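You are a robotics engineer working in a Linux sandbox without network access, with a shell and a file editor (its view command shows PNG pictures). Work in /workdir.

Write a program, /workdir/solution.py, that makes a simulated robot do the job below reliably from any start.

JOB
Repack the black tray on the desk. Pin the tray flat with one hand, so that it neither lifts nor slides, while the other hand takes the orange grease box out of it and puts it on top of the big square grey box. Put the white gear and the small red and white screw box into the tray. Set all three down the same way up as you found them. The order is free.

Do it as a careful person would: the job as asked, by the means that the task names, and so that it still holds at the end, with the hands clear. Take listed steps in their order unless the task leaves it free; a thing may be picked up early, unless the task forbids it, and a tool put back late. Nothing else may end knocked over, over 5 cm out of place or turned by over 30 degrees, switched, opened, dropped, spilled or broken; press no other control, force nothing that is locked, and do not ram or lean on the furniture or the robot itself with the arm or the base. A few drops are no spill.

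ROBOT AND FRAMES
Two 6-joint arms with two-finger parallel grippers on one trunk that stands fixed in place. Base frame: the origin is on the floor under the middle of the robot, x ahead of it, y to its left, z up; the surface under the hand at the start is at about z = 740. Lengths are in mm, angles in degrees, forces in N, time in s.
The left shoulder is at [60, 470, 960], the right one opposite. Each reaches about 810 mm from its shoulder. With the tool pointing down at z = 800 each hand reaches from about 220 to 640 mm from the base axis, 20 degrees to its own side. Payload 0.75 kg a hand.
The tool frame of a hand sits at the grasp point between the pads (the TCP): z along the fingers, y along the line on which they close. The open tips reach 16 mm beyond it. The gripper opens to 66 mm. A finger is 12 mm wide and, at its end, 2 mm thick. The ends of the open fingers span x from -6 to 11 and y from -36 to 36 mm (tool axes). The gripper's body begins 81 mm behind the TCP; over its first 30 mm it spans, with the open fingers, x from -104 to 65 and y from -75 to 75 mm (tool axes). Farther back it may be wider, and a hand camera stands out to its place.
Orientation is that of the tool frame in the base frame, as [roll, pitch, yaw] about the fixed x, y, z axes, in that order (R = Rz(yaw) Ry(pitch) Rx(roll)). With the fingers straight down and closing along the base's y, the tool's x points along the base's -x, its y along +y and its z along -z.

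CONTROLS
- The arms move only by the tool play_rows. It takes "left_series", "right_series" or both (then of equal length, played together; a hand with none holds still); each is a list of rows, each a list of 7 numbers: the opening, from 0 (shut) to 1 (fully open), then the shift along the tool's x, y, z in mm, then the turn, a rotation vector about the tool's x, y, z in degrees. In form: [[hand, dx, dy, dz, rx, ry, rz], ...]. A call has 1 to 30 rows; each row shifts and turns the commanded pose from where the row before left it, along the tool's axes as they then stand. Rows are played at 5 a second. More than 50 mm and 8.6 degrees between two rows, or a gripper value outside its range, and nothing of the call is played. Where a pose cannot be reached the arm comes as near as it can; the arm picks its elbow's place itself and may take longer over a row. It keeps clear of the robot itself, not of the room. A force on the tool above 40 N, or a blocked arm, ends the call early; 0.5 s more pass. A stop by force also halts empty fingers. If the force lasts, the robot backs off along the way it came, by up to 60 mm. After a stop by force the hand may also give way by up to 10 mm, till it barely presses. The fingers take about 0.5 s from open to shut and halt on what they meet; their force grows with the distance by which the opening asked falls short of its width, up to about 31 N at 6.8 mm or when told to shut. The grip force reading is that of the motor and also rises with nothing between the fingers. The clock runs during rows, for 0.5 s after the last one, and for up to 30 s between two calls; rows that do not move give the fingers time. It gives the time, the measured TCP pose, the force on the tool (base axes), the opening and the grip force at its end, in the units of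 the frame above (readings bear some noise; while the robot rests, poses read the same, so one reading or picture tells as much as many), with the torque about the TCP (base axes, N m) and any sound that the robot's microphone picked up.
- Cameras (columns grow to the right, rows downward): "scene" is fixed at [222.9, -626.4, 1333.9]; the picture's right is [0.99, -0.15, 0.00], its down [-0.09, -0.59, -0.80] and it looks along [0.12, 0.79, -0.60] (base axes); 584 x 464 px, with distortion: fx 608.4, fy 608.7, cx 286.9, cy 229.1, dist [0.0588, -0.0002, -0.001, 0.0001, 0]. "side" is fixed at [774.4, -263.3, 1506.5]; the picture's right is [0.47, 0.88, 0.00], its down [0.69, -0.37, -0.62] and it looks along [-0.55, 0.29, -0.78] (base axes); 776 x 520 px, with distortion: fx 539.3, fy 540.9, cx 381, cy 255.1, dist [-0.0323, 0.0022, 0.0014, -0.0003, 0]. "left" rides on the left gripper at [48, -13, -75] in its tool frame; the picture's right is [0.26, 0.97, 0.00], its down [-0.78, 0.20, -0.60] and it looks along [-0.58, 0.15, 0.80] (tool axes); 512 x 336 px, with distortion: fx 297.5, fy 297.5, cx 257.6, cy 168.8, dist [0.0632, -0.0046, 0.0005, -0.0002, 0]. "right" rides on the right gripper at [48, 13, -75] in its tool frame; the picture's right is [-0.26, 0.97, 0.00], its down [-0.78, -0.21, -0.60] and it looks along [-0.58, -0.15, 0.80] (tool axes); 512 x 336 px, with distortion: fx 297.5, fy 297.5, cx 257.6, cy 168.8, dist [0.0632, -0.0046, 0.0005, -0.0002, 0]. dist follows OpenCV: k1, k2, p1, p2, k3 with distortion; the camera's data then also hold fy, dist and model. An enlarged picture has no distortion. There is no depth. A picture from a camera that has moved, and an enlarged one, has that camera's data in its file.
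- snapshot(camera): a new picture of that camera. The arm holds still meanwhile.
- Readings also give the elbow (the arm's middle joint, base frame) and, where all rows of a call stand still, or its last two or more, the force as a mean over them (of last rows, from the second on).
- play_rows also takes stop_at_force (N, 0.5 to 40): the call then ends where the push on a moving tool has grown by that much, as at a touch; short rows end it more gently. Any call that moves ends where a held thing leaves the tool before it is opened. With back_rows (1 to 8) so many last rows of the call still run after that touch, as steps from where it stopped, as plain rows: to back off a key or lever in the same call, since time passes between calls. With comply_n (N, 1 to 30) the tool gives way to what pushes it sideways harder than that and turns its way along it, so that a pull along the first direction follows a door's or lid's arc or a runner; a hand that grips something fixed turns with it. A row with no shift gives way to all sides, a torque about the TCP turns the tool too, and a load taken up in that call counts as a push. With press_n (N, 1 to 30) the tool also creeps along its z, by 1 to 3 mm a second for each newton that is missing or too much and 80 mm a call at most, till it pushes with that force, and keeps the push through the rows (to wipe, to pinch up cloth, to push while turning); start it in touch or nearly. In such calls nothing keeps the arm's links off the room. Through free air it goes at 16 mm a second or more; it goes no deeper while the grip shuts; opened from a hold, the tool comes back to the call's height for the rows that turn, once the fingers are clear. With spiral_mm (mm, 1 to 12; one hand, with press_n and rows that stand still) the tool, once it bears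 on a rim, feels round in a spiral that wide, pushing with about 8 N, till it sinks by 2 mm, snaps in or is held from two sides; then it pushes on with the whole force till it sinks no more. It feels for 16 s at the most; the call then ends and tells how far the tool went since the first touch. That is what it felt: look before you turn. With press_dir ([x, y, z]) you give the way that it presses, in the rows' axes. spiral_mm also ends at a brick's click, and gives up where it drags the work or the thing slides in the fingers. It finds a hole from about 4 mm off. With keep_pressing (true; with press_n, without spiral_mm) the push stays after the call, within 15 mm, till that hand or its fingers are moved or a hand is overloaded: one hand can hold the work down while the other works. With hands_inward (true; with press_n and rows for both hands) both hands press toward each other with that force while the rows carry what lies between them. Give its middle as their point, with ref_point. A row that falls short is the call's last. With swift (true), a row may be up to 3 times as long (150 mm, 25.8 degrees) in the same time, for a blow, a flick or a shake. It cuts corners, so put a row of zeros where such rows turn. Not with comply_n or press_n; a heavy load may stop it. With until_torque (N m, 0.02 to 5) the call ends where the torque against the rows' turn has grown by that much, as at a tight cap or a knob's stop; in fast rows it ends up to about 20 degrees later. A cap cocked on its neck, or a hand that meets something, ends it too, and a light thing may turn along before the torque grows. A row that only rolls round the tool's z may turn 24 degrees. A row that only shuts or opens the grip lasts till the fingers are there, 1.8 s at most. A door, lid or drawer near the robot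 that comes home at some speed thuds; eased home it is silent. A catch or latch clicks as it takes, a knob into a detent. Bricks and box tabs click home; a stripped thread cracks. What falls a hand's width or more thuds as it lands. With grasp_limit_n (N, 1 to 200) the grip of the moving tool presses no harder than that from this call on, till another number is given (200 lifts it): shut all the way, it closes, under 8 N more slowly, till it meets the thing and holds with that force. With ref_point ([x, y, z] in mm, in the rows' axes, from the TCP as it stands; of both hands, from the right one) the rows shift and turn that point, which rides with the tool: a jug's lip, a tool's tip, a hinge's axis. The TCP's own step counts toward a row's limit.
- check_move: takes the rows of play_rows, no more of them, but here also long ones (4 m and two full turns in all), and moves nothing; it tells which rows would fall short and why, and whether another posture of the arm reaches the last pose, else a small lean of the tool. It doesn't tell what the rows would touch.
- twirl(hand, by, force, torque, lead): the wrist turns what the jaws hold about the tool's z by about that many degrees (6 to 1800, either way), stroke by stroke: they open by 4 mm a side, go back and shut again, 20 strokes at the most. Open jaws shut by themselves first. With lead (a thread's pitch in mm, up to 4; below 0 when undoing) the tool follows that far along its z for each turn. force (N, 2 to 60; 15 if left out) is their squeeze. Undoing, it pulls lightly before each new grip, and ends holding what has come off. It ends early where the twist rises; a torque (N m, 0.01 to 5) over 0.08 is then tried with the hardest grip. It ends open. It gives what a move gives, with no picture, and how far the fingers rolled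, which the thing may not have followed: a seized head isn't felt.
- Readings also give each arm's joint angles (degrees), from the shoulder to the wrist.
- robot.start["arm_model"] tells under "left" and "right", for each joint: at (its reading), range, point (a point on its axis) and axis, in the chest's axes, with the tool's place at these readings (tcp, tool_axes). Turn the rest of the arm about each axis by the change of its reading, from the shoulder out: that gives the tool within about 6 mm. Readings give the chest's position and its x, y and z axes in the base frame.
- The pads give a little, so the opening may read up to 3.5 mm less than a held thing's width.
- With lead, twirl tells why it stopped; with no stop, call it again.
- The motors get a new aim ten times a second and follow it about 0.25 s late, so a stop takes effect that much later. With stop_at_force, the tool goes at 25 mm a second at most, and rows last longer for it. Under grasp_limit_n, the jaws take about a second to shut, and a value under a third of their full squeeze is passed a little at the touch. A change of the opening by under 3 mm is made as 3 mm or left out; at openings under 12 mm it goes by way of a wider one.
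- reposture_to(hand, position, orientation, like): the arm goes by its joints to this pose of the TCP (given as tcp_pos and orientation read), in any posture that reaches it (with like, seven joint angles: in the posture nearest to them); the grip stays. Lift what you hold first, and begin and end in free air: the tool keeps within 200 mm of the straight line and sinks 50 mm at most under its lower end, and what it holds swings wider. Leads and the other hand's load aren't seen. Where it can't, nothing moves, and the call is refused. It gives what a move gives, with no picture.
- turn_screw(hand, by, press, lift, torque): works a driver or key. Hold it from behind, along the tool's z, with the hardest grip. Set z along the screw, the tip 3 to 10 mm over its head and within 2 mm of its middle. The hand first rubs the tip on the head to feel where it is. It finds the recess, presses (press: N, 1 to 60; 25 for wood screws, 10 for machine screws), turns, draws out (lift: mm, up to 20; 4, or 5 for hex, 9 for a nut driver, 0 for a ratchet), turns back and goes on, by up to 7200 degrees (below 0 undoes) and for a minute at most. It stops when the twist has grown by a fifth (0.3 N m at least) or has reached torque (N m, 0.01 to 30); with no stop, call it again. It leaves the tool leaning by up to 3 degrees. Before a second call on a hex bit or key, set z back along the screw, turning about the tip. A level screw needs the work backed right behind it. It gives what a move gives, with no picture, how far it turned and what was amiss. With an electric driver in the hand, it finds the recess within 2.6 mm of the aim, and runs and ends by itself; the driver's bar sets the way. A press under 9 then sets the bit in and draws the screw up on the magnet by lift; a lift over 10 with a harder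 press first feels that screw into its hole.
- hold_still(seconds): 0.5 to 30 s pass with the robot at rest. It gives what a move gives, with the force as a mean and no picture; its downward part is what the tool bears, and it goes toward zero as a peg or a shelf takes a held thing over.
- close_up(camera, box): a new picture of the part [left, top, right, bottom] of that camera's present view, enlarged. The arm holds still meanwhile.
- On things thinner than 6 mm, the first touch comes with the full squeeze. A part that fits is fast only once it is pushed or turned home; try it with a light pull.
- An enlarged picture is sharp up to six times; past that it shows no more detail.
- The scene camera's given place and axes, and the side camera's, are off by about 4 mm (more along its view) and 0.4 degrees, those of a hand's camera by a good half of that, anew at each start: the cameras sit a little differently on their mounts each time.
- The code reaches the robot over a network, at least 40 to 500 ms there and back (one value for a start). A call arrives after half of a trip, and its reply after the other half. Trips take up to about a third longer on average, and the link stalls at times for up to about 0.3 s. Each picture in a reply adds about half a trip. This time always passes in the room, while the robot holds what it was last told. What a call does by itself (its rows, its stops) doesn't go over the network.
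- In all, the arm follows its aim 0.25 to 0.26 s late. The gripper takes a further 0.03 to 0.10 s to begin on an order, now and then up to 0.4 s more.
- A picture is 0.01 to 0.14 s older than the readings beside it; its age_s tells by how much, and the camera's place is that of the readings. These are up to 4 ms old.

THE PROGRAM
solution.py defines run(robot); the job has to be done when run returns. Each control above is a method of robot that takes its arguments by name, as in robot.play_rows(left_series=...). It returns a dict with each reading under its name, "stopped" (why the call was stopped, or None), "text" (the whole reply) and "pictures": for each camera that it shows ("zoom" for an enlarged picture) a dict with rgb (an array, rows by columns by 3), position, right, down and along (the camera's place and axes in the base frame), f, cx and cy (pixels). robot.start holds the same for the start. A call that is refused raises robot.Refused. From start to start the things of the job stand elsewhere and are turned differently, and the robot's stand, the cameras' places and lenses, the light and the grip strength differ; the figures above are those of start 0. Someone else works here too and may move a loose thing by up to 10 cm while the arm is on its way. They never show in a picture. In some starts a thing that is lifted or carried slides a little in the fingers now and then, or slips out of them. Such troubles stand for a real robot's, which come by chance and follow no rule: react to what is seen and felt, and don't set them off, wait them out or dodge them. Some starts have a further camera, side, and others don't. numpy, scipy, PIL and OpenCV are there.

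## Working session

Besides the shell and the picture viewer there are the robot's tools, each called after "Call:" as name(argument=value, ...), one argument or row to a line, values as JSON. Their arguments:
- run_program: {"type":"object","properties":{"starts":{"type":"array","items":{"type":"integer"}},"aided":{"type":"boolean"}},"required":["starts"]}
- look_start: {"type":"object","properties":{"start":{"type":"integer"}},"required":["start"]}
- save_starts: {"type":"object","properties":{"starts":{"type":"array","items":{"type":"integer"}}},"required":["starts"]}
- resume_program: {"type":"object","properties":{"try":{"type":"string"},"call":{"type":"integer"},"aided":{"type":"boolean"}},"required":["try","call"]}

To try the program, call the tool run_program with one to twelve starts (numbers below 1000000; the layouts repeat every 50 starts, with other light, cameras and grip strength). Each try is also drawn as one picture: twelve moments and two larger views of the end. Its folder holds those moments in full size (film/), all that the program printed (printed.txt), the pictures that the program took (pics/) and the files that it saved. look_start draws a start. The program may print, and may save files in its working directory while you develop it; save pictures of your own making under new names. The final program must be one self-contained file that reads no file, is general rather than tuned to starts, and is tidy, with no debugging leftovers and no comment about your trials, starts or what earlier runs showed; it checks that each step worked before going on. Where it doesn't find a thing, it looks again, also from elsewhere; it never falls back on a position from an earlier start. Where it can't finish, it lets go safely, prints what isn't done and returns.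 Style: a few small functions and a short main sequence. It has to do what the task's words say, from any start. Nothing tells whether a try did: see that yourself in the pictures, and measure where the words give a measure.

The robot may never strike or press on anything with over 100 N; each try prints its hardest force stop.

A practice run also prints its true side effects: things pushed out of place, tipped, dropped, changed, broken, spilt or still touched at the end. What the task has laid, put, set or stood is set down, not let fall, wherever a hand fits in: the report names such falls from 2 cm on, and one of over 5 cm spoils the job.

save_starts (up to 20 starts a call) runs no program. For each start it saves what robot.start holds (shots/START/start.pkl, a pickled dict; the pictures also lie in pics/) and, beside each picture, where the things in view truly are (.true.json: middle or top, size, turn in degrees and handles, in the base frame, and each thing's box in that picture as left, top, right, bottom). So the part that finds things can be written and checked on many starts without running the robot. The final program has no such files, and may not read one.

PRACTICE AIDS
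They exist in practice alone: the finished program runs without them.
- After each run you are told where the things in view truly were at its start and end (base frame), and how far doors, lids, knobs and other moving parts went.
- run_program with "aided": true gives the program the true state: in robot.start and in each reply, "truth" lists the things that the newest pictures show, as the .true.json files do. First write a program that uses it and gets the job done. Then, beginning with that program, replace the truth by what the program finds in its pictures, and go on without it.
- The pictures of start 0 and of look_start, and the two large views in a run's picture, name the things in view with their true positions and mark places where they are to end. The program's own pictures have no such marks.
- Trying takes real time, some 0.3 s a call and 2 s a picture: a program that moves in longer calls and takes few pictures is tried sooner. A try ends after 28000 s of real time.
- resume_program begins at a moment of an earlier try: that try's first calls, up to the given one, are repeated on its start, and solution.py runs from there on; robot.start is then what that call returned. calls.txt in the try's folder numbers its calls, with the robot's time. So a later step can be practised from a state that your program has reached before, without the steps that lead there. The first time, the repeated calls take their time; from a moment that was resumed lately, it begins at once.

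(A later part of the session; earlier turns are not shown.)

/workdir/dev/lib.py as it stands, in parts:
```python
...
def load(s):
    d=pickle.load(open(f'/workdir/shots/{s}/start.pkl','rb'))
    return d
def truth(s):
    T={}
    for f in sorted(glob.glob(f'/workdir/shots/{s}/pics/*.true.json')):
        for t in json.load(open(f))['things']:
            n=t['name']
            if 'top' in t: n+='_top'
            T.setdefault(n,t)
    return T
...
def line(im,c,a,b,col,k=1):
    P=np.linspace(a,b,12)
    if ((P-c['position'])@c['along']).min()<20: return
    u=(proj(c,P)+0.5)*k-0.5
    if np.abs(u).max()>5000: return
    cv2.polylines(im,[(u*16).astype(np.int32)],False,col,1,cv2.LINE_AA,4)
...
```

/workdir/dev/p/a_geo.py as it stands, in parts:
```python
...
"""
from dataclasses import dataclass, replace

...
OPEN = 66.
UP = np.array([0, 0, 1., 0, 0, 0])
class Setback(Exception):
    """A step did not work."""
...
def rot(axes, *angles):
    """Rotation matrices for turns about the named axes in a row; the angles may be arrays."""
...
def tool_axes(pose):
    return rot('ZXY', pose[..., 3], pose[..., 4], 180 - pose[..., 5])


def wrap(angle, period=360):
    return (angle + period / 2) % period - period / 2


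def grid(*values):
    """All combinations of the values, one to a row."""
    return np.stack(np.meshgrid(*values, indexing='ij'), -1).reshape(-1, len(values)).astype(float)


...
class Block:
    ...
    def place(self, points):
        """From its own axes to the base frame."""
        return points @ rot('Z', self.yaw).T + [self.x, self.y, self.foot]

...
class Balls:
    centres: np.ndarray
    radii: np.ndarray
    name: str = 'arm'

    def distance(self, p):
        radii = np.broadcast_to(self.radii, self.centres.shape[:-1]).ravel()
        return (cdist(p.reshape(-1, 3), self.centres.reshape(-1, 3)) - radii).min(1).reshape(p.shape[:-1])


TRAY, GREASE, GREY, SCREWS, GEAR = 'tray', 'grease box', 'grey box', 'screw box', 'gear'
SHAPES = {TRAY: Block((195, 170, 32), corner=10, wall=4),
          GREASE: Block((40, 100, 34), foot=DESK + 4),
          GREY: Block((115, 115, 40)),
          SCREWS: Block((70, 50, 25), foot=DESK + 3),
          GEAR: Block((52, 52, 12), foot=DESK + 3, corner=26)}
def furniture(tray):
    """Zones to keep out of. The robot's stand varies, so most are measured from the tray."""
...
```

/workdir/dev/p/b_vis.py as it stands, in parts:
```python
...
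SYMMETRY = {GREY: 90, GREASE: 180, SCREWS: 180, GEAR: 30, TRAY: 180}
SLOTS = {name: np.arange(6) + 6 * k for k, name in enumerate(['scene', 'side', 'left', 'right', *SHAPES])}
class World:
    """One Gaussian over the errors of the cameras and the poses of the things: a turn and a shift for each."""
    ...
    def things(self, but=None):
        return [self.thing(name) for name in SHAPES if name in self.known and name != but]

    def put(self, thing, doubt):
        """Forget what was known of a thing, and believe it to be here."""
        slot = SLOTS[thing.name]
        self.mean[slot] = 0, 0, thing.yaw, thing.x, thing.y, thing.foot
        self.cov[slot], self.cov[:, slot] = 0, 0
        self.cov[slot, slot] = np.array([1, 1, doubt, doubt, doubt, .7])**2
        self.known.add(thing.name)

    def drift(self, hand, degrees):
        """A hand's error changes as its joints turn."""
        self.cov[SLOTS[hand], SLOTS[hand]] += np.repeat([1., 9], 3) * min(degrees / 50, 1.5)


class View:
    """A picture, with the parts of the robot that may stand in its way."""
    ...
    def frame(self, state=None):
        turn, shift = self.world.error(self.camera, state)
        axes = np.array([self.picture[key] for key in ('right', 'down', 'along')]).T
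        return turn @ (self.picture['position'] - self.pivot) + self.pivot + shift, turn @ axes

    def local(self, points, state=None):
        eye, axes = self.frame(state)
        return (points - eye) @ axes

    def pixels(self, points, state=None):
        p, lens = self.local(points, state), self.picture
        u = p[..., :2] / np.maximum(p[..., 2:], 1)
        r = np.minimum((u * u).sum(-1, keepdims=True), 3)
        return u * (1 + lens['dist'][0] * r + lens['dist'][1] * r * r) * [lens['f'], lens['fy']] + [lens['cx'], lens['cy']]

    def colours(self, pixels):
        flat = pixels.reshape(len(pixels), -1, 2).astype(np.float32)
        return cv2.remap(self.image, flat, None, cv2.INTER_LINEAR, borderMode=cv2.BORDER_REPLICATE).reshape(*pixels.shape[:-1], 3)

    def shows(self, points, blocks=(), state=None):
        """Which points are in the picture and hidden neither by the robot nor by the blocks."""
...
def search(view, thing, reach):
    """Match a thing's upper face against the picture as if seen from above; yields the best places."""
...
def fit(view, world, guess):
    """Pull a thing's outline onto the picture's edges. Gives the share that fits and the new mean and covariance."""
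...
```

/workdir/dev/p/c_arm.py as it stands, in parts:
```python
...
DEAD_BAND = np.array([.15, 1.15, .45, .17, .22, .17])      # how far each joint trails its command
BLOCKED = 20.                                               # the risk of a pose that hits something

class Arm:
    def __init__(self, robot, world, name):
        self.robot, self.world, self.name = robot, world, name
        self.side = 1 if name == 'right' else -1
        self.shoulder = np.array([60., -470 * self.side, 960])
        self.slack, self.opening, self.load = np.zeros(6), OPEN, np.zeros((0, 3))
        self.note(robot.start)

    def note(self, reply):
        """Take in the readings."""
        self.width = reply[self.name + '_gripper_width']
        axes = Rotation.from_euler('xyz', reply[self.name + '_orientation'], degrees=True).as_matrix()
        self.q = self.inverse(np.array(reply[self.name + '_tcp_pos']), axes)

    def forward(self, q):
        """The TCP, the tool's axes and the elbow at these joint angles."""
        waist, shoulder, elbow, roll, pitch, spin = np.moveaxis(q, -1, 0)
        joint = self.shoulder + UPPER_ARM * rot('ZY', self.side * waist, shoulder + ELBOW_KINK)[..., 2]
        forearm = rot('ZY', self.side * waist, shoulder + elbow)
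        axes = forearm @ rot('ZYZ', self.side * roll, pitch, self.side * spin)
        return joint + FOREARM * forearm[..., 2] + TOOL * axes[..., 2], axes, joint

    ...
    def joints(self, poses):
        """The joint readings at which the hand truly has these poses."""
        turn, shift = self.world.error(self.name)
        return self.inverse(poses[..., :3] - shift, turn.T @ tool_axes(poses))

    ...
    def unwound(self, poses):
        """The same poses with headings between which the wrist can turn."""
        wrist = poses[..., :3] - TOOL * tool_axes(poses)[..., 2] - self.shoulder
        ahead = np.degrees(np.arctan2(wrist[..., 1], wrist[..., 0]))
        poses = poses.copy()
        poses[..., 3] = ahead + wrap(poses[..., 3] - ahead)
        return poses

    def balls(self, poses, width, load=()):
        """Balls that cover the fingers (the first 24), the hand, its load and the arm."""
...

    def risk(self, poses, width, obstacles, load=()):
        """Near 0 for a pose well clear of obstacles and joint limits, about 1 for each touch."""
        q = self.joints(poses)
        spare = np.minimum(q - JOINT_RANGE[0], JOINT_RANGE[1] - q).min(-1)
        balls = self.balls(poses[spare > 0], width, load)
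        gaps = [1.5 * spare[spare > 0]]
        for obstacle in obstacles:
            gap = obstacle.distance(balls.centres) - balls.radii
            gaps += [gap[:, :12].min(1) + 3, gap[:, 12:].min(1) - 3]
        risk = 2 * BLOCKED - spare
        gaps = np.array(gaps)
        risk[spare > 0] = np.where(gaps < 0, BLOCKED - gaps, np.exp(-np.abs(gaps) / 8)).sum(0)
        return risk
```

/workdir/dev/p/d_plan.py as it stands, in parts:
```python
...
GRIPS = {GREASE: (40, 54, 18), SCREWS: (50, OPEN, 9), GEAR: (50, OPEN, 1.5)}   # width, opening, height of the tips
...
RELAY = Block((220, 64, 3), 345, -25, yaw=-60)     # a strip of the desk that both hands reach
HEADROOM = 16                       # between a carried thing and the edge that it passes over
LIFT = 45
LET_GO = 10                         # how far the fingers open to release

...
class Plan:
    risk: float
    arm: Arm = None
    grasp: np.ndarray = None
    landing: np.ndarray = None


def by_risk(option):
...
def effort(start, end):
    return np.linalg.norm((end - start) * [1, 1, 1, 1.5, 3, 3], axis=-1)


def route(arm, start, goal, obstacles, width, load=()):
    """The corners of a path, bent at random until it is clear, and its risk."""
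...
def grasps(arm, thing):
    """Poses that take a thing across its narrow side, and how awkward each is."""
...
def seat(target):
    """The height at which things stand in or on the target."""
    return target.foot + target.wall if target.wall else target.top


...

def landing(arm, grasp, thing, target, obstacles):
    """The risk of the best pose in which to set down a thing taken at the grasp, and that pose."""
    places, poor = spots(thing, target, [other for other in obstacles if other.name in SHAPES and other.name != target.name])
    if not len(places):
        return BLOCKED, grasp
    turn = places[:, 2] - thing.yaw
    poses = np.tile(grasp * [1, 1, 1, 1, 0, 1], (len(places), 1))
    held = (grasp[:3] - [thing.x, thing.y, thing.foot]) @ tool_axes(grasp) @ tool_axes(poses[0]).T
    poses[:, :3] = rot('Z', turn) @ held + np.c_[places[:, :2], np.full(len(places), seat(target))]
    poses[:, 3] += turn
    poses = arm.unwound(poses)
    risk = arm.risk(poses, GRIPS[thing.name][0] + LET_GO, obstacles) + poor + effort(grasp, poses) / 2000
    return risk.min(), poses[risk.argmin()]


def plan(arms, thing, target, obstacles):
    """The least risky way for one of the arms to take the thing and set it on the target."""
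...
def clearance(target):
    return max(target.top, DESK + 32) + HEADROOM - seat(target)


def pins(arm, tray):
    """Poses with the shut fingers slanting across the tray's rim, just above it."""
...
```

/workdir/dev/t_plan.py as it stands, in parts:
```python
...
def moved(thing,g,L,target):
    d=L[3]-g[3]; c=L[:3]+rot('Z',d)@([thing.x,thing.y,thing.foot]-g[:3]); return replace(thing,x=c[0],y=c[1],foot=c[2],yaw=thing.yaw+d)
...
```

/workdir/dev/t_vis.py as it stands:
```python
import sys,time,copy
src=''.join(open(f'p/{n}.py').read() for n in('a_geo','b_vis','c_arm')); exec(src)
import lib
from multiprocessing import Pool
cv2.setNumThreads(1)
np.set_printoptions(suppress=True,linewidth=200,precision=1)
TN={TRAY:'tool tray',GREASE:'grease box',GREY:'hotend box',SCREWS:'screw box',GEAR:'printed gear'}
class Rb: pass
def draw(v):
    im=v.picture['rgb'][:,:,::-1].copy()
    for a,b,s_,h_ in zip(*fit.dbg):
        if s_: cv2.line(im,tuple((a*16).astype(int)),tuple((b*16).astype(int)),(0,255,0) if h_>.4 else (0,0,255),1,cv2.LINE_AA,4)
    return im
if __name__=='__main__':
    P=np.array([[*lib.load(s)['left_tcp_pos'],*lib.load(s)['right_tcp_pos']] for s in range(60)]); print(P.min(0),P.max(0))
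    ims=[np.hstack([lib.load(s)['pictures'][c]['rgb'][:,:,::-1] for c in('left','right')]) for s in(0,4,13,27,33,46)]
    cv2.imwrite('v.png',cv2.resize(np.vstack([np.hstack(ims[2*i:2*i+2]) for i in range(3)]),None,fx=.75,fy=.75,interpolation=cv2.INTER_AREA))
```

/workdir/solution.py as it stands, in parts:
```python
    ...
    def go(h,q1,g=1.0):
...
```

View /workdir/dev/v.png

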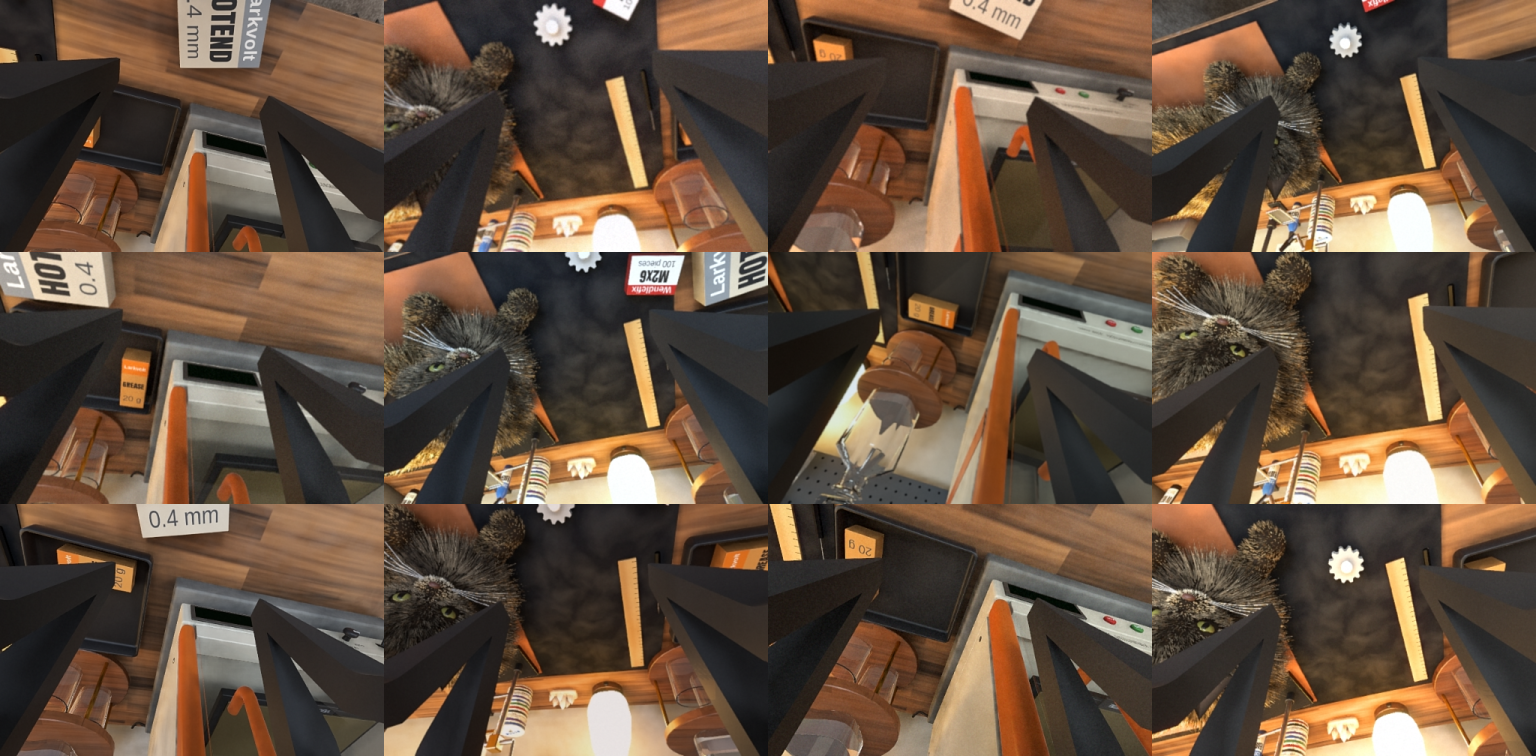

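```bash
cd /workdir/dev && cat >> p/c_arm.py <<'E'

    def send(self, rows, **options):
        for k in range(0, len(rows), 30):
            reply = self.robot.play_rows(**{self.name + '_series': [[self.opening / OPEN, *row] for row in rows[k:k + 30]]}, **options)
            self.note(reply)
            if reply['stopped']:
                raise Setback(f'the {self.name} hand was stopped: {reply["stopped"]}')

    def move(self, corners, step=25, pressing=False):
        """Go straight from corner to corner, at so many mm a row, leading each joint by its dead band."""
        corners = np.vstack([self.pose(), corners])
        path = self.joints(np.linspace(corners[:-1], corners[1:], 80, axis=1).reshape(-1, 6))
        aims = [self.q + self.slack]
        for q, change in zip(path[1:], np.diff(path, axis=0)):
            self.slack = np.clip(self.slack + 8 * change, -DEAD_BAND, DEAD_BAND)
            aims.append(q + self.slack)
        shifts, turns = steps(*self.forward(np.array(aims))[:2])
        rows = np.cumsum(np.r_[0, np.maximum(np.linalg.norm(shifts, axis=1), 4 * np.linalg.norm(turns, axis=1)) / step])
        marks = np.linspace(0, rows[-1], int(rows[-1]) + 2)
        aims = np.array([np.interp(marks, rows, angles) for angles in np.transpose(aims)]).T
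        self.world.drift(self.name, np.abs(path[-1] - path[0]).max())
        self.send(np.hstack(steps(*self.forward(aims)[:2])).tolist() + STILL)
        if pressing:
            self.slack = aims[-1] - self.q

    def settle(self, pose, within):
        """Creep up on a pose until the hand is that near to it."""
        for _ in range(4):
            self.move(pose, 12)
            if np.linalg.norm((self.pose() - pose)[:3] * [1, 1, .5]) < within:
                break

    def touch_down(self, pose, lowest):
        """Sink toward a pose, and by at most so much more, until the hand no longer follows."""
        while (height := self.pose()[2]) > pose[2] - lowest:
            self.move(pose + (height - 8 - pose[2]) * UP, 6, pressing=True)
            if height - self.pose()[2] < 3.5:
                return
        raise Setback(f'the {self.name} hand found nothing to rest on')

    def press_down(self, force):
        """Press straight down, and go on pressing until the hand is moved."""
        down = -tool_axes(self.pose())[2]
        self.send(STILL * 3, press_n=force, press_dir=down.tolist(), keep_pressing=True)

    def grip(self, opening):
        self.opening = opening
        self.send(STILL * 3)
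E
python - <<'E'
s=open('p/c_arm.py').read()
s=s.replace('''

class Arm:''','''STILL = [[0.] * 6]


def steps(tcp, axes):
    """The shifts and turns, in the tool's axes, from each pose to the next."""
    back = np.swapaxes(axes[:-1], 1, 2)
    return (back @ np.diff(tcp, axis=0)[..., None])[..., 0], Rotation.from_matrix(back @ axes[1:]).as_rotvec(degrees=True)


class Arm:''',1)
open('p/c_arm.py','w').write(s)
E
cat >> p/d_plan.py <<'E'


def plan_pinned(taker, pinner, thing, target, tray, obstacles):
    """A pose for one arm on the tray's rim, and a plan for the other that keeps clear of it."""
    poses = pins(pinner, tray)
    risks = pinner.risk(poses, 0, obstacles + [thing])
    poses, risks = poses[risks < BLOCKED], risks[risks < BLOCKED]
    arms = [pinner.balls(pose, 0).grown(ELBOW_ROOM) for pose in poses]
    grasp, risk = grasps(taker, thing)
    risk += taker.risk(grasp, GRIPS[thing.name][1], obstacles)
    good = np.argsort(risk)[:40]
    reach = np.stack([grasp[good], grasp[good] + LIFT * UP])
    promise = risks + [(risk[good] + taker.risk(reach, GRIPS[thing.name][1], [arm]).sum(0)).min() for arm in arms]
    best = Plan(BLOCKED)
    for rank, k in enumerate(np.argsort(promise)[:20]):
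        option = plan([taker], thing, target, obstacles + [arms[k]])
        best = min(best, replace(option, risk=option.risk + risks[k], pin=poses[k]), key=by_risk)
        if best.risk < rank:
            break
    return best


def vantage(arm, thing, distance, obstacles):
    """A pose from which the hand's camera sees a thing between and beyond the fingers."""
    heading, tilt, far = grid(np.arange(-180, 180, 20), [-10, 5, 20], np.array([.8, 1, 1.25]) * distance).T
    poses = np.c_[np.zeros((len(far), 3)), heading, 0 * tilt, tilt]
    seen = [48, 13 * arm.side, -75] + far[:, None] * [-.47, -.12 * arm.side, .87]
    poses[:, :3] = [thing.x, thing.y, thing.top] - (tool_axes(poses) @ seen[..., None])[..., 0]
    poses = arm.unwound(poses)
    risk = arm.risk(poses, OPEN, obstacles) * 3 + effort(arm.pose(), poses) / 600 + np.abs(far / distance - 1) + tilt / 60
    return poses[risk.argmin()]
E
python - <<'E'
s=open('p/d_plan.py').read()
s=s.replace("    landing: np.ndarray = None\n","    landing: np.ndarray = None\n    pin: np.ndarray = None\n").replace("LIFT = 45\n","ELBOW_ROOM = 7                      # kept between the arms on top of the usual margin\nLIFT = 45\n")
open('p/d_plan.py','w').write(s)
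s=open('p/a_geo.py').read()
s=s.replace("""    name: str = 'arm'
""","""    name: str = 'arm'

    def grown(self, margin):
        return replace(self, radii=self.radii + margin)
""")
open('p/a_geo.py','w').write(s)
E
cat > p/e_job.py <<'E'


# ---------------------------------------------------------------- the job

PARKED = {'left': np.array([240., 300, 1020, -50, 0, 0]), 'right': np.array([240., -290, 1020, 50, 0, 0])}
TARGETS = {GREASE: GREY, SCREWS: TRAY, GEAR: TRAY}


class Cell:
    """The robot with its two arms, and what it knows of the desk."""

    def __init__(self, robot):
        self.robot, self.world, self.room = robot, World(), []
        self.left, self.right = self.arms = [Arm(robot, self.world, name) for name in PARKED]

    def other(self, arm):
        return self.left if arm is self.right else self.right

    def obstacles(self, but=None, arm=None):
        """The furniture, the things but one, and whichever arm is not this one."""
        others = [self.other(arm).shape().grown(ELBOW_ROOM)] if arm else []
        return self.room + self.world.things(but) + others

    def travel(self, arm, goal, held=None):
        corners, risk = route(arm, arm.pose(), goal, self.obstacles(held, arm), arm.width, arm.load)
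        if risk >= BLOCKED:
            raise Setback(f'no clear way for the {arm.name} hand')
        arm.move(corners, 16 if held else 25)

    def park(self, arm):
        if effort(arm.pose(), PARKED[arm.name]) > 60:
            self.travel(arm, PARKED[arm.name])

    def view(self, camera):
        picture = self.robot.snapshot(camera=camera)['pictures'][camera]
        hands = {arm.name: arm.forward(arm.q)[0] for arm in self.arms}
        return View(self.world, camera, picture, hands.get(camera, picture['position']), [arm.shape() for arm in self.arms])


def recognise(view, thing, reach):
    """Look for a thing within reach of where it is thought to be, and take in what the picture tells."""
    world, name = view.world, thing.name
    for guess in search(view, thing, reach) if reach else [thing]:
        for anew in (False, True)[name not in world.known:]:
            belief = deepcopy(world)
            if anew:
                belief.put(guess, 40)
            turns = (0, 10, 20) if name == GEAR else (0,)
            share, mean, cov = max((fit(view, belief, replace(guess, yaw=guess.yaw + turn)) for turn in turns), key=lambda f: f[0])
            surprise = (mean - belief.mean) @ np.linalg.solve(belief.cov, mean - belief.mean)
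            recognise.dbg.append((getattr(search, 'score', 0) if reach else 0, anew, share, surprise))
            if share > .5 and surprise < 30:
                world.mean, world.cov, world.known = mean, cov, belief.known
                return True
    return False


def survey(cell, names):
    """Search the whole desk with the fixed cameras, then with those of the hands."""
    missing = list(names)
    cell.world.known -= set(names)
    cameras = [name for name in ('scene', 'side') if name in cell.robot.start['pictures']]
    for camera in cameras:
        view = cell.view(camera)
        missing = [name for name in missing if not recognise(view, replace(SHAPES[name], x=420, y=60, name=name), 330)]
        if not missing:
            return
    raise Setback('cannot find the ' + ' or the '.join(missing))


def find_tray(cell):
    """The tray is dark and often hidden from the fixed cameras, so look round the grease box from near by."""
    for aside in (0, 50, -50):
        grease = cell.world.thing(GREASE)
        cell.left.move(np.array([grease.x - 215, grease.y + aside, 930, 0, 0, 8]))
        view = cell.view('left')
        if recognise(view, grease, 130):
            grease = cell.world.thing(GREASE)
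            if recognise(view, replace(SHAPES[TRAY], x=grease.x, y=grease.y, name=TRAY), 80):
                cell.room = furniture(cell.world.thing(TRAY))
                return
    raise Setback('cannot find the tray')


def inspect(cell, arm, name):
    """Look at a thing from near by with this hand's camera."""
    thing = cell.world.thing(name)
    cell.park(cell.other(arm))
    cell.travel(arm, vantage(arm, thing, 200 + thing.size[0] / 2, cell.obstacles(arm=arm)))
    if not recognise(cell.view(arm.name), thing, 130):
        raise Setback(f'the {name} is not where it was')


def follow(pose, before, after):
    """The pose that lies to a thing as this one did before the thing's place changed."""
    turn = after.yaw - before.yaw
    return np.r_[after.place((pose[:3] - before.place(np.zeros(3))) @ rot('Z', before.yaw)), pose[3] + turn, pose[4:]]


def take(cell, arm, thing, grasp):
    """Take the thing, correcting the grasp by what the hand's camera sees on the way down."""
    width, opening, height = GRIPS[thing.name]
    arm.grip(opening)
    cell.travel(arm, grasp + LIFT * UP)
    now = thing
    for above in (thing.size[2] - height + 14, None):
        if not recognise(cell.view(arm.name), now, 0) and not recognise(cell.view(arm.name), now, 30):
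            raise Setback(f'the {thing.name} is not under the hand')
        now = cell.world.thing(thing.name)
        aim = follow(grasp, thing, now)
        arm.settle(aim + (above or thing.size[2] - height + 7) * UP, 1.2)
    arm.move(aim, 6)
    if arm.pose()[2] > aim[2] + 3:
        arm.move(aim, 6)
    if arm.pose()[2] > aim[2] + 6:
        raise Setback(f'the fingers do not get down beside the {thing.name}')
    arm.grip(0)
    if abs(arm.width - width + 2) > 7:
        raise Setback(f'the fingers missed the {thing.name}')
    arm.load = (now.place(now.corners()) - aim[:3]) @ tool_axes(aim)
    arm.move(aim + LIFT * UP, 10)
    return now, aim


def set_down(cell, arm, thing, pose, target):
    """Carry the thing over, lower it until it stands, and let go."""
    width = GRIPS[thing.name][0]
    cell.travel(arm, pose + clearance(target) * UP, thing.name)
    arm.move(pose + clearance(target) * UP, 12)
    arm.move(pose + 12 * UP, 8)
    if arm.width < width - 10:
        raise Setback(f'the {thing.name} slipped out')
    arm.touch_down(pose, 14)
    arm.move(arm.pose())
    arm.grip(width + LET_GO)
    arm.load = np.zeros((0, 3))
    arm.move(arm.pose() + (LIFT + 5) * UP, 12)


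def transfer(cell, option, thing, target):
    """Carry out a plan, and see where the thing has come to stand."""
    arm = option.arm
    thing, grasp = take(cell, arm, thing, option.grasp)
    target = cell.world.thing(target.name) if target.name else target
    risk, pose = landing(arm, grasp, thing, target, cell.obstacles(thing.name, arm), option.landing[3])
    set_down(cell, arm, thing, pose, target)
    turn = pose[3] - grasp[3]
    x, y, _ = pose[:3] + rot('Z', turn) @ (thing.place(np.zeros(3)) - grasp[:3])
    cell.world.put(replace(thing, x=x, y=y, foot=seat(target), yaw=thing.yaw + turn), 8)
    recognise(cell.view(arm.name), cell.world.thing(thing.name), 40)


def unpack(cell):
    """Pin the tray with the right hand while the left moves the grease box onto the grey box."""
    inspect(cell, cell.left, GREY)
    inspect(cell, cell.right, GREASE)
    grease, grey, tray = (cell.world.thing(name) for name in (GREASE, GREY, TRAY))
    option = plan_pinned(cell.left, cell.right, grease, grey, tray, cell.obstacles(GREASE))
    if not option.arm:
        raise Setback('no room for both hands at the tray')
    cell.travel(cell.right, option.pin + 20 * UP)
    cell.right.grip(0)
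    cell.right.settle(option.pin + 8 * UP, 3)
    cell.right.press_down(10)
    transfer(cell, option, grease, grey)
    cell.right.move(cell.right.pose() + 40 * UP, 10)
    cell.right.grip(OPEN)
    cell.park(cell.right)


def pack(cell, name):
    """Put a thing into the tray; the right hand first brings it nearer if that is much easier."""
    thing, tray = cell.world.thing(name), cell.world.thing(TRAY)
    option = plan(cell.arms, thing, tray, cell.obstacles(name))
    for target in [RELAY, tray] if option.risk > 2.8 else [tray]:
        arm = cell.right if target is RELAY else plan(cell.arms, thing, tray, cell.obstacles(name)).arm or cell.left
        inspect(cell, arm, name)
        thing = cell.world.thing(name)
        option = plan([arm], thing, target, cell.obstacles(name))
        if not option.arm:
            raise Setback(f'no way to move the {name}')
        transfer(cell, option, thing, target)
        thing = cell.world.thing(name)


def run(robot):
    cell = Cell(robot)
    for arm in cell.arms:
        pose = arm.pose()
        arm.move([np.r_[min(pose[0], 260), pose[1], max(pose[2], 1000), pose[3:]], PARKED[arm.name]])
    survey(cell, [GREASE, GREY, SCREWS, GEAR])
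    find_tray(cell)
    unpack(cell)
    pack(cell, SCREWS)
    pack(cell, GEAR)
    for arm in cell.arms:
        cell.park(arm)
E
python - <<'E'
s=open('p/c_arm.py').read()
s=s.replace('''    def risk(self''','''    def shape(self):
        return self.balls(self.pose(), self.width)

    def risk(self''',1)
open('p/c_arm.py','w').write(s)
s=open('p/d_plan.py').read()
s=s.replace("def landing(arm, grasp, thing, target, obstacles):","def landing(arm, grasp, thing, target, obstacles, heading=None):")
s=s.replace("    return risk.min(), poses[risk.argmin()]\n","    if heading is not None:\n        risk += np.abs(poses[:, 3] - heading) / 20\n    return risk.min(), poses[risk.argmin()]\n")
open('p/d_plan.py','w').write(s)
s=open('p/a_geo.py').read()
s=s.replace("from dataclasses","from copy import deepcopy\nfrom dataclasses")
open('p/a_geo.py','w').write(s)
E
cat > hooks.py <<'E'


# ---- dev hooks
import pickle, traceback
np.set_printoptions(suppress=True, linewidth=200, precision=1)
TN = {TRAY: 'tool tray', GREASE: 'grease box', GREY: 'hotend box', SCREWS: 'screw box', GEAR: 'printed gear'}
DEV = {'truth': {}, 'n': 0, 'views': [], 't': 0, 'calls': 0}
def F(v, d=0): return '[' + ' '.join(f'{a:.{d}f}' for a in np.ravel(v)) + ']'
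LOGF = open('log.txt', 'w')
def L(*a): print(f"{DEV['calls']:3d} {DEV['t']:5.0f}", *a, file=LOGF, flush=True)
class Spy:
    def __init__(s, robot): s._r = robot; s._see(robot.start)
    def _see(s, r):
        DEV['t'] = r.get('time_s', DEV['t']); DEV['reply'] = r
        for t in r.get('truth') or []:
            if 'centre' in t: DEV['truth'][t['name']] = t
    def __getattr__(s, k):
        f = getattr(s._r, k)
        if k in ('play_rows', 'snapshot', 'hold_still', 'check_move', 'close_up'):
            def g(**a):
                r = f(**a); DEV['calls'] += 1; s._see(r)
                if r.get('stopped'): L('STOPPED', r['stopped'], r['text'][:300])
                if 'press_n' in a: L('press', r['text'][:700])
                return r
            return g
        return f
_recognise = recognise
def recognise(view, thing, reach):
    recognise.dbg = []; fit.dbg = None; before = deepcopy(view.world)
    ok = _recognise(view, thing, reach); w = view.world; t = DEV['truth'].get(TN[thing.name]); e = ''
    if ok:
        n = w.thing(thing.name)
        e = 'at ' + F([n.x, n.y, n.foot, n.yaw]) + ' cam ' + F(w.mean[SLOTS[view.camera]], 1)
        if t: e += ' err ' + F([n.x - t['centre'][0], n.y - t['centre'][1], n.foot - t['foot_top_z'][0], wrap(n.yaw - t['yaw'], SYMMETRY[thing.name])], 1)
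    DEV['n'] += 1
    L(f"see#{DEV['n']}", view.camera, thing.name, reach, 'OK' if ok else 'NO', ' '.join('(%.2f %d %.2f %.0f)' % d for d in recognise.dbg), e)
    im = view.picture['rgb'][:, :, ::-1].copy()
    if fit.dbg:
        for a, b, s_, h_ in zip(*fit.dbg):
            if s_: cv2.line(im, tuple((a * 16).astype(int)), tuple((b * 16).astype(int)), (0, 255, 0) if h_ > .4 else (0, 0, 255), 1, cv2.LINE_AA, 4)
    cv2.putText(im, f"{DEV['n']} {view.camera} {thing.name} {ok}", (5, 20), 0, .6, (255, 255, 0), 2)
    cv2.imwrite(f"see{DEV['n']:02d}.jpg", im)
    DEV['views'].append(dict(camera=view.camera, picture={k: v for k, v in view.picture.items()}, pivot=view.pivot, hiding=(view.hiding.centres, view.hiding.radii), world=(before.mean, before.cov, before.known),
                             thing=dict(thing.__dict__), reach=reach, ok=ok, truth=dict(DEV['truth']), q={a.name: a.q for a in DEV['cell'].arms}, width={a.name: a.width for a in DEV['cell'].arms}))
    return ok
_move = Arm.move
def move(s, corners, step=25, pressing=False):
    goal = np.reshape(corners, (-1, 6))[-1]
    _move(s, corners, step, pressing); r = DEV['reply']
    L('  move', s.name[0], F(goal), 'off', F(s.pose() - goal, 1), 'F', F(r[s.name + '_ft_force']), 'w %.1f' % s.width, 'P' * pressing)
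Arm.move = move
def traced(cls, name, show):
    f = getattr(cls, name) if cls else globals()[name]
    def g(*a, **k):
        r = f(*a, **k); L(name, show(r, *a)); return r
    setattr(cls, name, g) if cls else globals().__setitem__(name, g)
traced(Arm, 'grip', lambda r, s, o: f"{s.name[0]} {o} -> {s.width} force {DEV['reply'][s.name + '_grip_force']} at {F(s.pose(), 1)}")
traced(Arm, 'press_down', lambda r, s, o: f"{F(s.pose(), 1)} F {F(DEV['reply'][s.name + '_ft_force'])}")
traced(None, 'plan_pinned', lambda r, *a: f"{r.risk:.1f} pin {F(r.pin)} grasp {F(r.grasp)} land {F(r.landing)}" if r.arm else 'NONE')
traced(None, 'transfer', lambda r, c, o, t, *a: f"{t.name} risk {o.risk:.1f} done")
_Cell = Cell.__init__
def init(s, robot): _Cell(s, robot); DEV['cell'] = s
Cell.__init__ = init
_run = run
def run(robot):
    try: _run(Spy(robot))
    except Exception:
        L(traceback.format_exc()); print(traceback.format_exc()[-600:])
    pickle.dump(DEV['views'], open('views.pkl', 'wb'))
E
cat > build.sh <<'E'
cd /workdir/dev; cat p/a_geo.py p/b_vis.py p/c_arm.py p/d_plan.py p/e_job.py > main.py
if [ "$1" = clean ]; then cp main.py ../solution.py; else cat main.py hooks.py > ../solution.py; fi
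python -m py_compile ../solution.py && wc -l main.py; rm -rf ../__pycache__
E
sh build.sh
```

```text
819 main.py
```

Call:
run_program(
  starts=[2],
  aided=true,
)

```text
start 2: the program ran to its end; ended at 17 s after 9 calls; force stops 0; side effects: none; picture: runs/008_start2/film.png
truly, at the start (base frame, mm): tool tray middle [490.0, 117.0, 756.0], turned -90.0 degrees; grease box middle [480.0, 55.0, 761.0], turned -90.0 degrees; hotend box middle [322.0, 211.0, 760.0], turned 12.0 degrees; printed gear middle [364.0, -84.0, 753.0], turned -90.0 degrees; tool tray top [490.0, 117.0, 744.0], turned -90.0 degrees; screw box middle [276.0, -57.0, 755.0], turned -114.0 degrees; printer door middle [425.0, 410.0, 1046.0], turned to 0.0 degrees (shut 0.0, open 115.0); bodkin middle [450.0, -14.0, 747.0], turned 5.0 degrees; printer stop button middle [423.0, 405.0, 821.0], slid to -0.0 (shut 0.0, open 3.0); ruler middle [530.0, -55.0, 745.0], turned -86.0 degrees; printer start button middle [423.0, 445.0, 821.0], slid to -0.0 (shut 0.0, open 3.0); decanter middle [685.0, 76.0, 999.0], turned -75.0 degrees; build plate middle [594.0, 425.0, 916.0], turned -90.0 degrees; desk vise crank middle [610.0, -324.0, 933.0], turned to 0.0 degrees (shut 0.0, open 360.0); printer heated bed middle [627.0, 425.0, 908.0], slid to -0.0 (shut 0.0, open 252.0); whisky stand middle [685.0, 76.0, 822.0], turned -90.0 degrees
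truly, at the end (base frame, mm): tool tray middle [490.0, 117.0, 756.0], turned -90.0 degrees; grease box middle [480.0, 55.0, 761.0], turned -90.0 degrees; hotend box middle [322.0, 211.0, 760.0], turned 12.0 degrees; printed gear middle [364.0, -84.0, 753.0], turned -90.0 degrees; tool tray top [490.0, 117.0, 744.0], turned -90.0 degrees; screw box middle [276.0, -57.0, 755.0], turned -114.0 degrees; plush cat middle [387.0, -561.0, 853.0], turned -90.0 degrees; desk vise crank middle [610.0, -324.0, 933.0], turned to 0.0 degrees (shut 0.0, open 360.0); desk vise cam lever middle [626.0, -356.0, 904.0], turned to -0.0 degrees (shut 0.0, open 70.0); bead head hook middle [626.0, -414.0, 927.0], turned -90.0 degrees; bodkin middle [450.0, -14.0, 747.0], turned 5.0 degrees
truly, parts that move: printer door turns from 0 (shut) to 115 (open) degrees: 0 at the start, 0 to 0 on the way, 0 at the end; printer stop button slides from 0 (shut) to 3 (open) mm: -0 at the start, -0 to -0 on the way, -0 at the end; printer start button slides from 0 (shut) to 3 (open) mm: -0 at the start, -0 to -0 on the way, -0 at the end; desk vise crank turns from 0 (shut) to 360 (open) degrees: 0 at the start, 0 to 0 on the way, 0 at the end; printer heated bed slides from 0 (shut) to 252 (open) mm: -0 at the start, -0 to -0 on the way, -0 at the end; desk vise cam lever turns from 0 (shut) to 70 (open) degrees: -0 at the start, -0 to -0 on the way, -0 at the end
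Traceback (most recent call last):
  File "solution.py", line 885, in run
    try: _run(Spy(robot))
         ~~~~^^^^^^^^^^^^
  File "solution.py", line 814, in run
    find_tray(cell)
    ~~~~~~~~~^^^^^^
  File "solution.py", line 704, in find_tray
    raise Setback('cannot find the tray')
<run_path>.Setback: cannot find the tray
```

```bash
cd /workdir/runs/008_start2; cat log.txt | cut -c1-220; cat > /workdir/dev/sheet.py <<'E'
import sys,cv2,glob,numpy as np
d=glob.glob(f'/workdir/runs/{sys.argv[1]}*')[0]; fs=[f'{d}/see{int(n):02d}.jpg' for n in sys.argv[2:]] or sorted(glob.glob(d+'/see*.jpg'))
ims=[cv2.resize(cv2.imread(f),(512,336),interpolation=cv2.INTER_AREA) for f in fs]; c=3 if len(ims)>4 else 2; ims+=[ims[0]*0]*(-len(ims)%c)
cv2.imwrite('/workdir/dev/v.png',np.vstack([np.hstack(ims[i:i+c]) for i in range(0,len(ims),c)]))
E
python /workdir/dev/sheet.py 008_start2
```

```text
  1     3   move l [240 300 1020 -50 0 0] off [-1.9 -0.4 2.1 0.1 -0.1 0.7] F [9 -10 4] w 66.1 
  2     7   move r [240 -290 1020 50 0 0] off [-0.7 0.6 0.9 0.0 0.3 0.7] F [10 10 3] w 66.1 
  3     7 see#1 scene grease box 330 OK (0.56 1 0.50 0) at [356 83 744 181] cam [0.0 -0.0 0.0 -0.0 0.0 -0.1] err [-123.9 28.4 0.0 -88.9]
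  3     7 see#2 scene grey box 330 OK (0.78 1 0.96 0) at [318 213 740 12] cam [0.1 0.1 -0.0 0.0 -0.0 0.5] err [-4.2 1.9 -0.0 -0.3]
  3     7 see#3 scene screw box 330 OK (0.89 1 1.00 0) at [271 -54 743 246] cam [0.2 0.1 0.0 0.0 -0.0 0.6] err [-5.3 3.3 0.0 -0.3]
  3     7 see#4 scene gear 330 OK (0.91 1 0.85 0) at [358 -79 743 4] cam [0.2 0.1 -0.0 0.0 -0.1 0.7] err [-6.0 5.0 0.1 3.8]
  4    12   move l [138 87 930 0 0 8] off [0.8 1.7 -7.9 -0.1 1.4 0.3] F [-1 17 -3] w 66.1 
  5    12 see#5 left grease box 130 OK (0.57 0 0.30 22) (0.57 1 0.59 1) at [253 73 744 356] cam [-0.2 2.2 0.1 0.3 0.2 -2.1] err [-227.4 17.6 0.0 85.6]
  5    12 see#6 left tray 80 NO  
  6    15   move l [38 123 930 0 0 8] off [1.9 1.4 1.9 -0.2 -0.5 0.2] F [-2 -16 -1] w 66.1 
  7    15 see#7 left grease box 130 NO (0.56 0 0.31 1) (0.56 1 0.43 1) (0.45 0 0.31 1) (0.45 1 0.42 0) (0.43 0 0.31 1) (0.43 1 0.27 0) 
  8    17   move l [38 23 930 0 0 8] off [0.1 2.0 -4.6 0.1 0.3 0.1] F [2 20 -3] w 66.1 
  9    17 see#8 left grease box 130 OK (0.58 0 0.17 20) (0.58 1 0.59 1) at [363 40 744 177] cam [0.0 3.7 0.2 0.6 0.2 1.3] err [-116.7 -14.6 0.0 87.0]
  9    17 see#9 left tray 80 NO  
  9    17 Traceback (most recent call last):
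  File "solution.py", line 885, in run
    try: _run(Spy(robot))
         ~~~~^^^^^^^^^^^^
  File "solution.py", line 814, in run
    find_tray(cell)
    ~~~~~~~~~^^^^^^
  File "solution.py", line 704, in find_tray
    raise Setback('cannot find the tray')
<run_path>.Setback: cannot find the tray
```

View /workdir/dev/v.png

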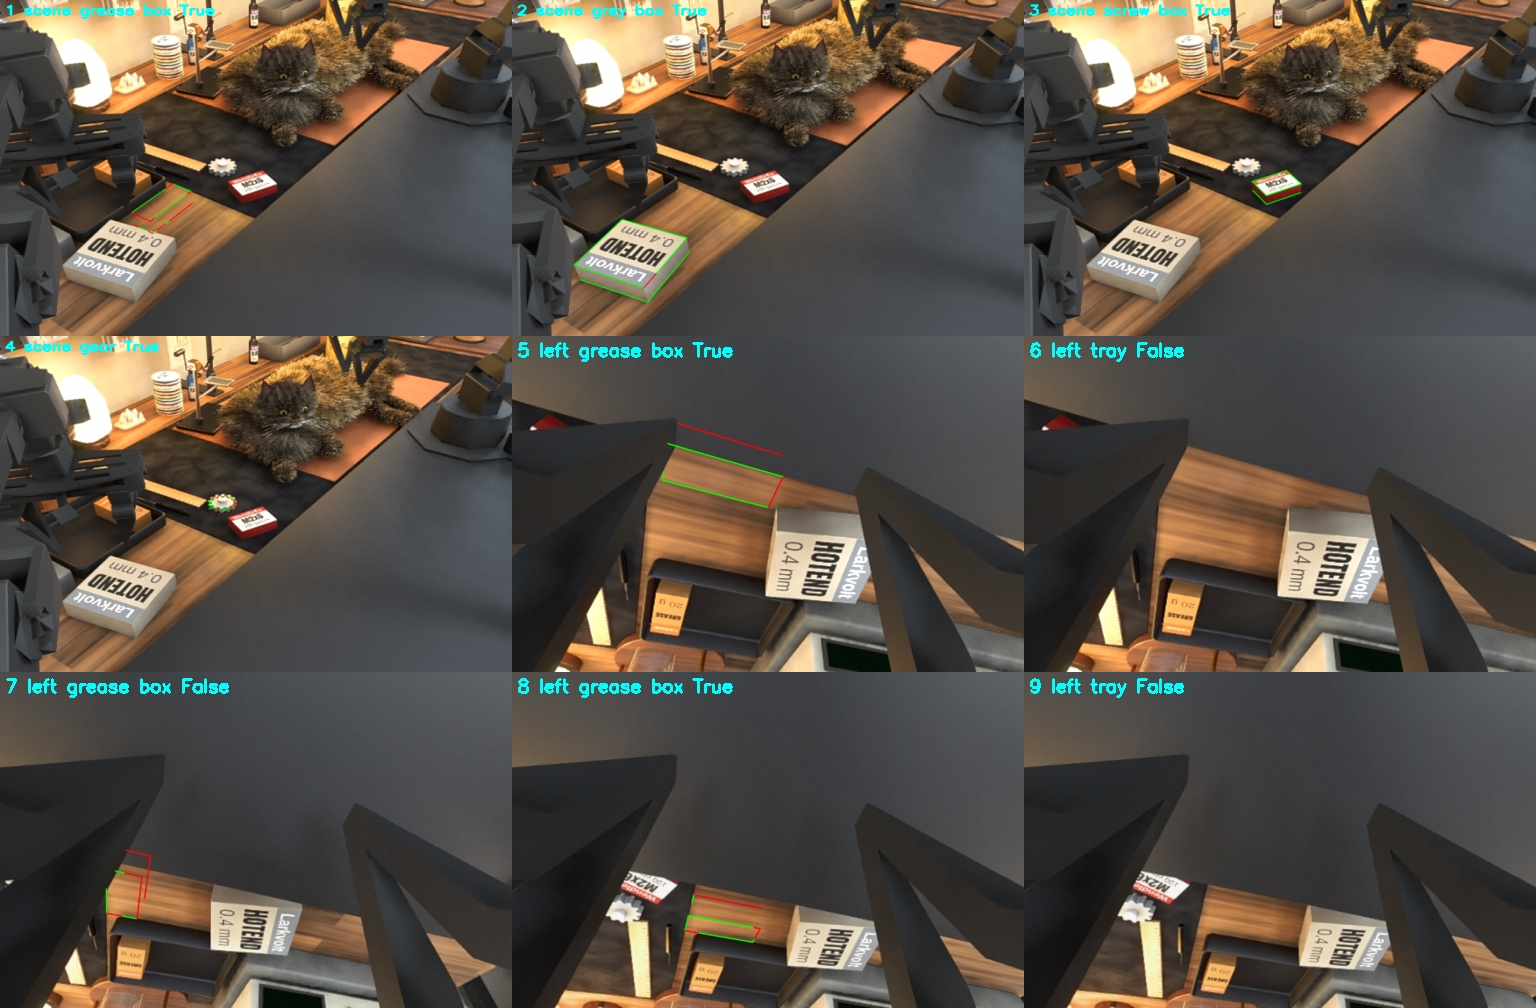

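```bash
cd /workdir/dev && cat > t_acc.py <<'E'
from t_vis import *
import pickle
def print_contrast(view,thing,state):
    p=grid(np.linspace(-.4,.4,17),np.linspace(-.45,.45,37),1)*thing.size
    P=thing.place(p); seen=view.shows(P,(),state); c=view.colours(view.pixels(P,state)[None])[0].sum(-1)
    mid=(np.abs(p[:,1])<thing.size[1]*.1)&(np.abs(p[:,0])<thing.size[0]*.3)
    if (seen&mid).sum()<5: return 1,seen.mean()
    return c[seen&mid].mean()/np.percentile(c[seen],75),seen.mean()
def one(s):
    rb=Rb(); rb.start=d=lib.load(s); tr=lib.truth(s); out=[]
    for cam in('scene','side','left','right'):
        w=World(); arms=[Arm(rb,w,n) for n in('left','right')]; pic=d['pictures'][cam]
        v=View(w,cam,pic,np.array(d[cam+'_tcp_pos']) if cam in('left','right') else pic['position'],[a.shape() for a in arms])
        for name in(GREASE,GREY,SCREWS,GEAR):
            for g in search(v,replace(SHAPES[name],x=420,y=60,name=name),330):
                b=deepcopy(w); b.put(g,40)
                sh,m,cov=max((fit(v,b,replace(g,yaw=g.yaw+t)) for t in((0,10,20) if name==GEAR else(0,))),key=lambda f:f[0])
                t=b.thing(name,m); c=tr[TN[name]]['centre']; e=np.hypot(t.x-c[0],t.y-c[1])
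                out.append((s,cam,name,e,search.score,sh,*print_contrast(v,t,m)))
    return out
if __name__=='__main__':
    R=sum(Pool(2).map(one,range(60)),[]); pickle.dump(R,open('acc.pkl','wb'))
E
cat > t_acc2.py <<'E'
import pickle,numpy as np
np.set_printoptions(suppress=True,linewidth=200,precision=2)
R=pickle.load(open('acc.pkl','rb'))
for n in('grease box','grey box','screw box','gear'):
  for cams in(('scene',),('side',),('left','right')):
    lim=30 if len(cams)==1 else 45
    L=[r for r in R if r[2]==n and r[1] in cams]; best={}
    for r in L:
        if r[3]<lim: best.setdefault(r[:2],r)
    T=np.array([r[4:] for r in best.values()]).reshape(-1,4); Fa=np.array([r[4:] for r in L if r[3]>=lim]).reshape(-1,4)
    if len(T): print(n,cams[0],'true',len(T),'score',np.percentile(T[:,0],[0,5,50]),'share',np.percentile(T[:,1],[0,5,50]),'print',np.percentile(T[:,2],[50,95,100]))
    if len(Fa): print('     false',len(Fa),'worst',*Fa[np.argsort(-Fa[:,1]-Fa[:,0])[:4]])
E
export OMP_NUM_THREADS=1 OPENBLAS_NUM_THREADS=1; time python t_acc.py; python t_acc2.py
```

```text
grease box scene true 60 score [0.65 0.74 0.88] share [0.66 0.72 0.96] print [0.76 0.79 0.91]
     false 110 worst [0.58 0.8  0.97 1.  ] [0.56 0.77 0.96 1.  ] [0.54 0.71 0.95 1.  ] [0.57 0.63 0.98 1.  ]
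grease box side true 56 score [0.58 0.68 0.88] share [0.66 0.72 0.93] print [0.76 0.8  0.81]
     false 117 worst [0.54 0.82 0.94 1.  ] [0.51 0.8  0.94 1.  ] [0.57 0.66 0.84 1.  ] [0.75 0.46 0.9  1.  ]
grease box left true 12 score [0.41 0.42 0.64] share [0.37 0.39 0.94] print [0.75 0.87 1.  ]
     false 343 worst [0.45 0.83 0.8  0.93] [0.55 0.61 0.87 1.  ] [0.49 0.64 0.95 1.  ] [0.52 0.6  0.84 1.  ]
grey box scene true 60 score [0.46 0.53 0.77] share [0.78 0.82 0.92] print [0.56 0.63 0.65]
     false 42 worst [0.45 0.77 1.   1.  ] [0.48 0.69 0.55 1.  ] [0.55 0.61 0.62 1.  ] [0.45 0.69 0.65 1.  ]
grey box side true 52 score [0.4  0.48 0.78] share [0.61 0.76 0.92] print [0.55 0.61 0.63]
     false 29 worst [0.55 0.69 0.67 1.  ] [0.53 0.69 0.63 1.  ] [0.53 0.62 0.69 1.  ] [0.39 0.75 0.87 0.87]
grey box left true 27 score [0.37 0.38 0.53] share [0.85 0.87 1.  ] print [0.51 0.54 0.56]
     false 35 worst [0.37 0.7  0.58 1.  ] [0.39 0.65 0.4  1.  ] [0.42 0.59 0.6  1.  ] [0.4  0.58 0.17 1.  ]
screw box scene true 60 score [0.67 0.82 0.88] share [0.83 0.88 0.99] print [0.57 0.63 0.66]
     false 120 worst [0.56 0.87 0.88 1.  ] [0.6  0.84 0.82 1.  ] [0.63 0.81 0.84 1.  ] [0.62 0.8  0.86 1.  ]
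screw box side true 58 score [0.61 0.76 0.87] share [0.5  0.83 0.97] print [0.58 0.64 0.77]
     false 121 worst [0.63 0.75 0.89 1.  ] [0.64 0.74 0.82 1.  ] [0.57 0.81 0.85 1.  ] [0.59 0.77 0.85 1.  ]
screw box left true 10 score [0.39 0.42 0.6 ] share [1. 1. 1.] print [0.58 0.65 0.66]
     false 299 worst [0.63 0.82 0.82 0.94] [0.6  0.81 0.82 1.  ] [0.47 0.92 0.83 0.64] [0.58 0.81 0.82 1.  ]
gear scene true 59 score [0.65 0.8  0.9 ] share [0.63 0.65 0.89] print [0.96 1.02 1.03]
     false 121 worst [0.72 0.63 0.83 1.  ] [0.7  0.65 0.76 1.  ] [0.7  0.64 0.78 1.  ] [0.71 0.62 0.75 1.  ]
gear side true 52 score [0.68 0.82 0.89] share [0.64 0.7  0.91] print [0.96 1.04 1.06]
     false 127 worst [0.75 0.65 1.   1.  ] [0.7  0.65 0.77 1.  ] [0.72 0.61 0.83 1.  ] [0.7  0.62 0.91 1.  ]
gear left true 41 score [0.41 0.46 0.88] share [0.53 0.57 0.85] print [0.99 1.04 1.05]
     false 262 worst [0.69 0.49 0.84 1.  ] [0.59 0.58 0.69 0.79] [0.6  0.51 0.73 1.  ] [0.56 0.52 0.83 0.88]
real	5m33.040s
user	9m28.136s
sys	0m41.300s
```

```bash
cd /workdir/dev && python - <<'E'
s=open('t_acc.py').read()
s=s.replace("out.append((s,cam,name,e,search.score,sh,*print_contrast(v,t,m)))","""ax=[np.arange(-int(k/2)-6,int(k/2)+7.) for k in t.size[:2]]; p=grid(*ax,t.size[2]).reshape(len(ax[0]),-1,3); P=t.place(p)
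                out.append((s,cam,name,e,search.score,sh,v.colours(v.pixels(P,m)).astype(np.float16),v.shows(P,(),m),np.linalg.norm(v.local(P[0,0],m))/pic['f']))""")
s=s.replace("range(60)","range(0,60)")
open('t_acc.py','w').write(s)
E
export OMP_NUM_THREADS=1 OPENBLAS_NUM_THREADS=1; time python t_acc.py; cat > t_acc3.py <<'E'
from t_vis import *
import pickle
R=pickle.load(open('acc.pkl','rb')); rows=[]
for n in(GREASE,SCREWS,GEAR,GREY):
    L=[r for r in R if r[2]==n]
    T=[r for r in L if r[3]<30 and r[4]>.6 and r[7].mean()>.9]; T=T[::len(T)//8][:8]; Fa=sorted([r for r in L if r[3]>45],key=lambda r:-r[4]-r[5])[:8]
    rows.append(np.hstack([cv2.resize(r[6].astype(np.float32)[...,::-1].clip(0,255).astype(np.uint8),(96,96)) for r in T+Fa]))
cv2.imwrite('v.png',np.vstack(rows))
E
python t_acc3.py
```

```text
real	5m23.960s
user	9m17.714s
sys	0m37.817s
```

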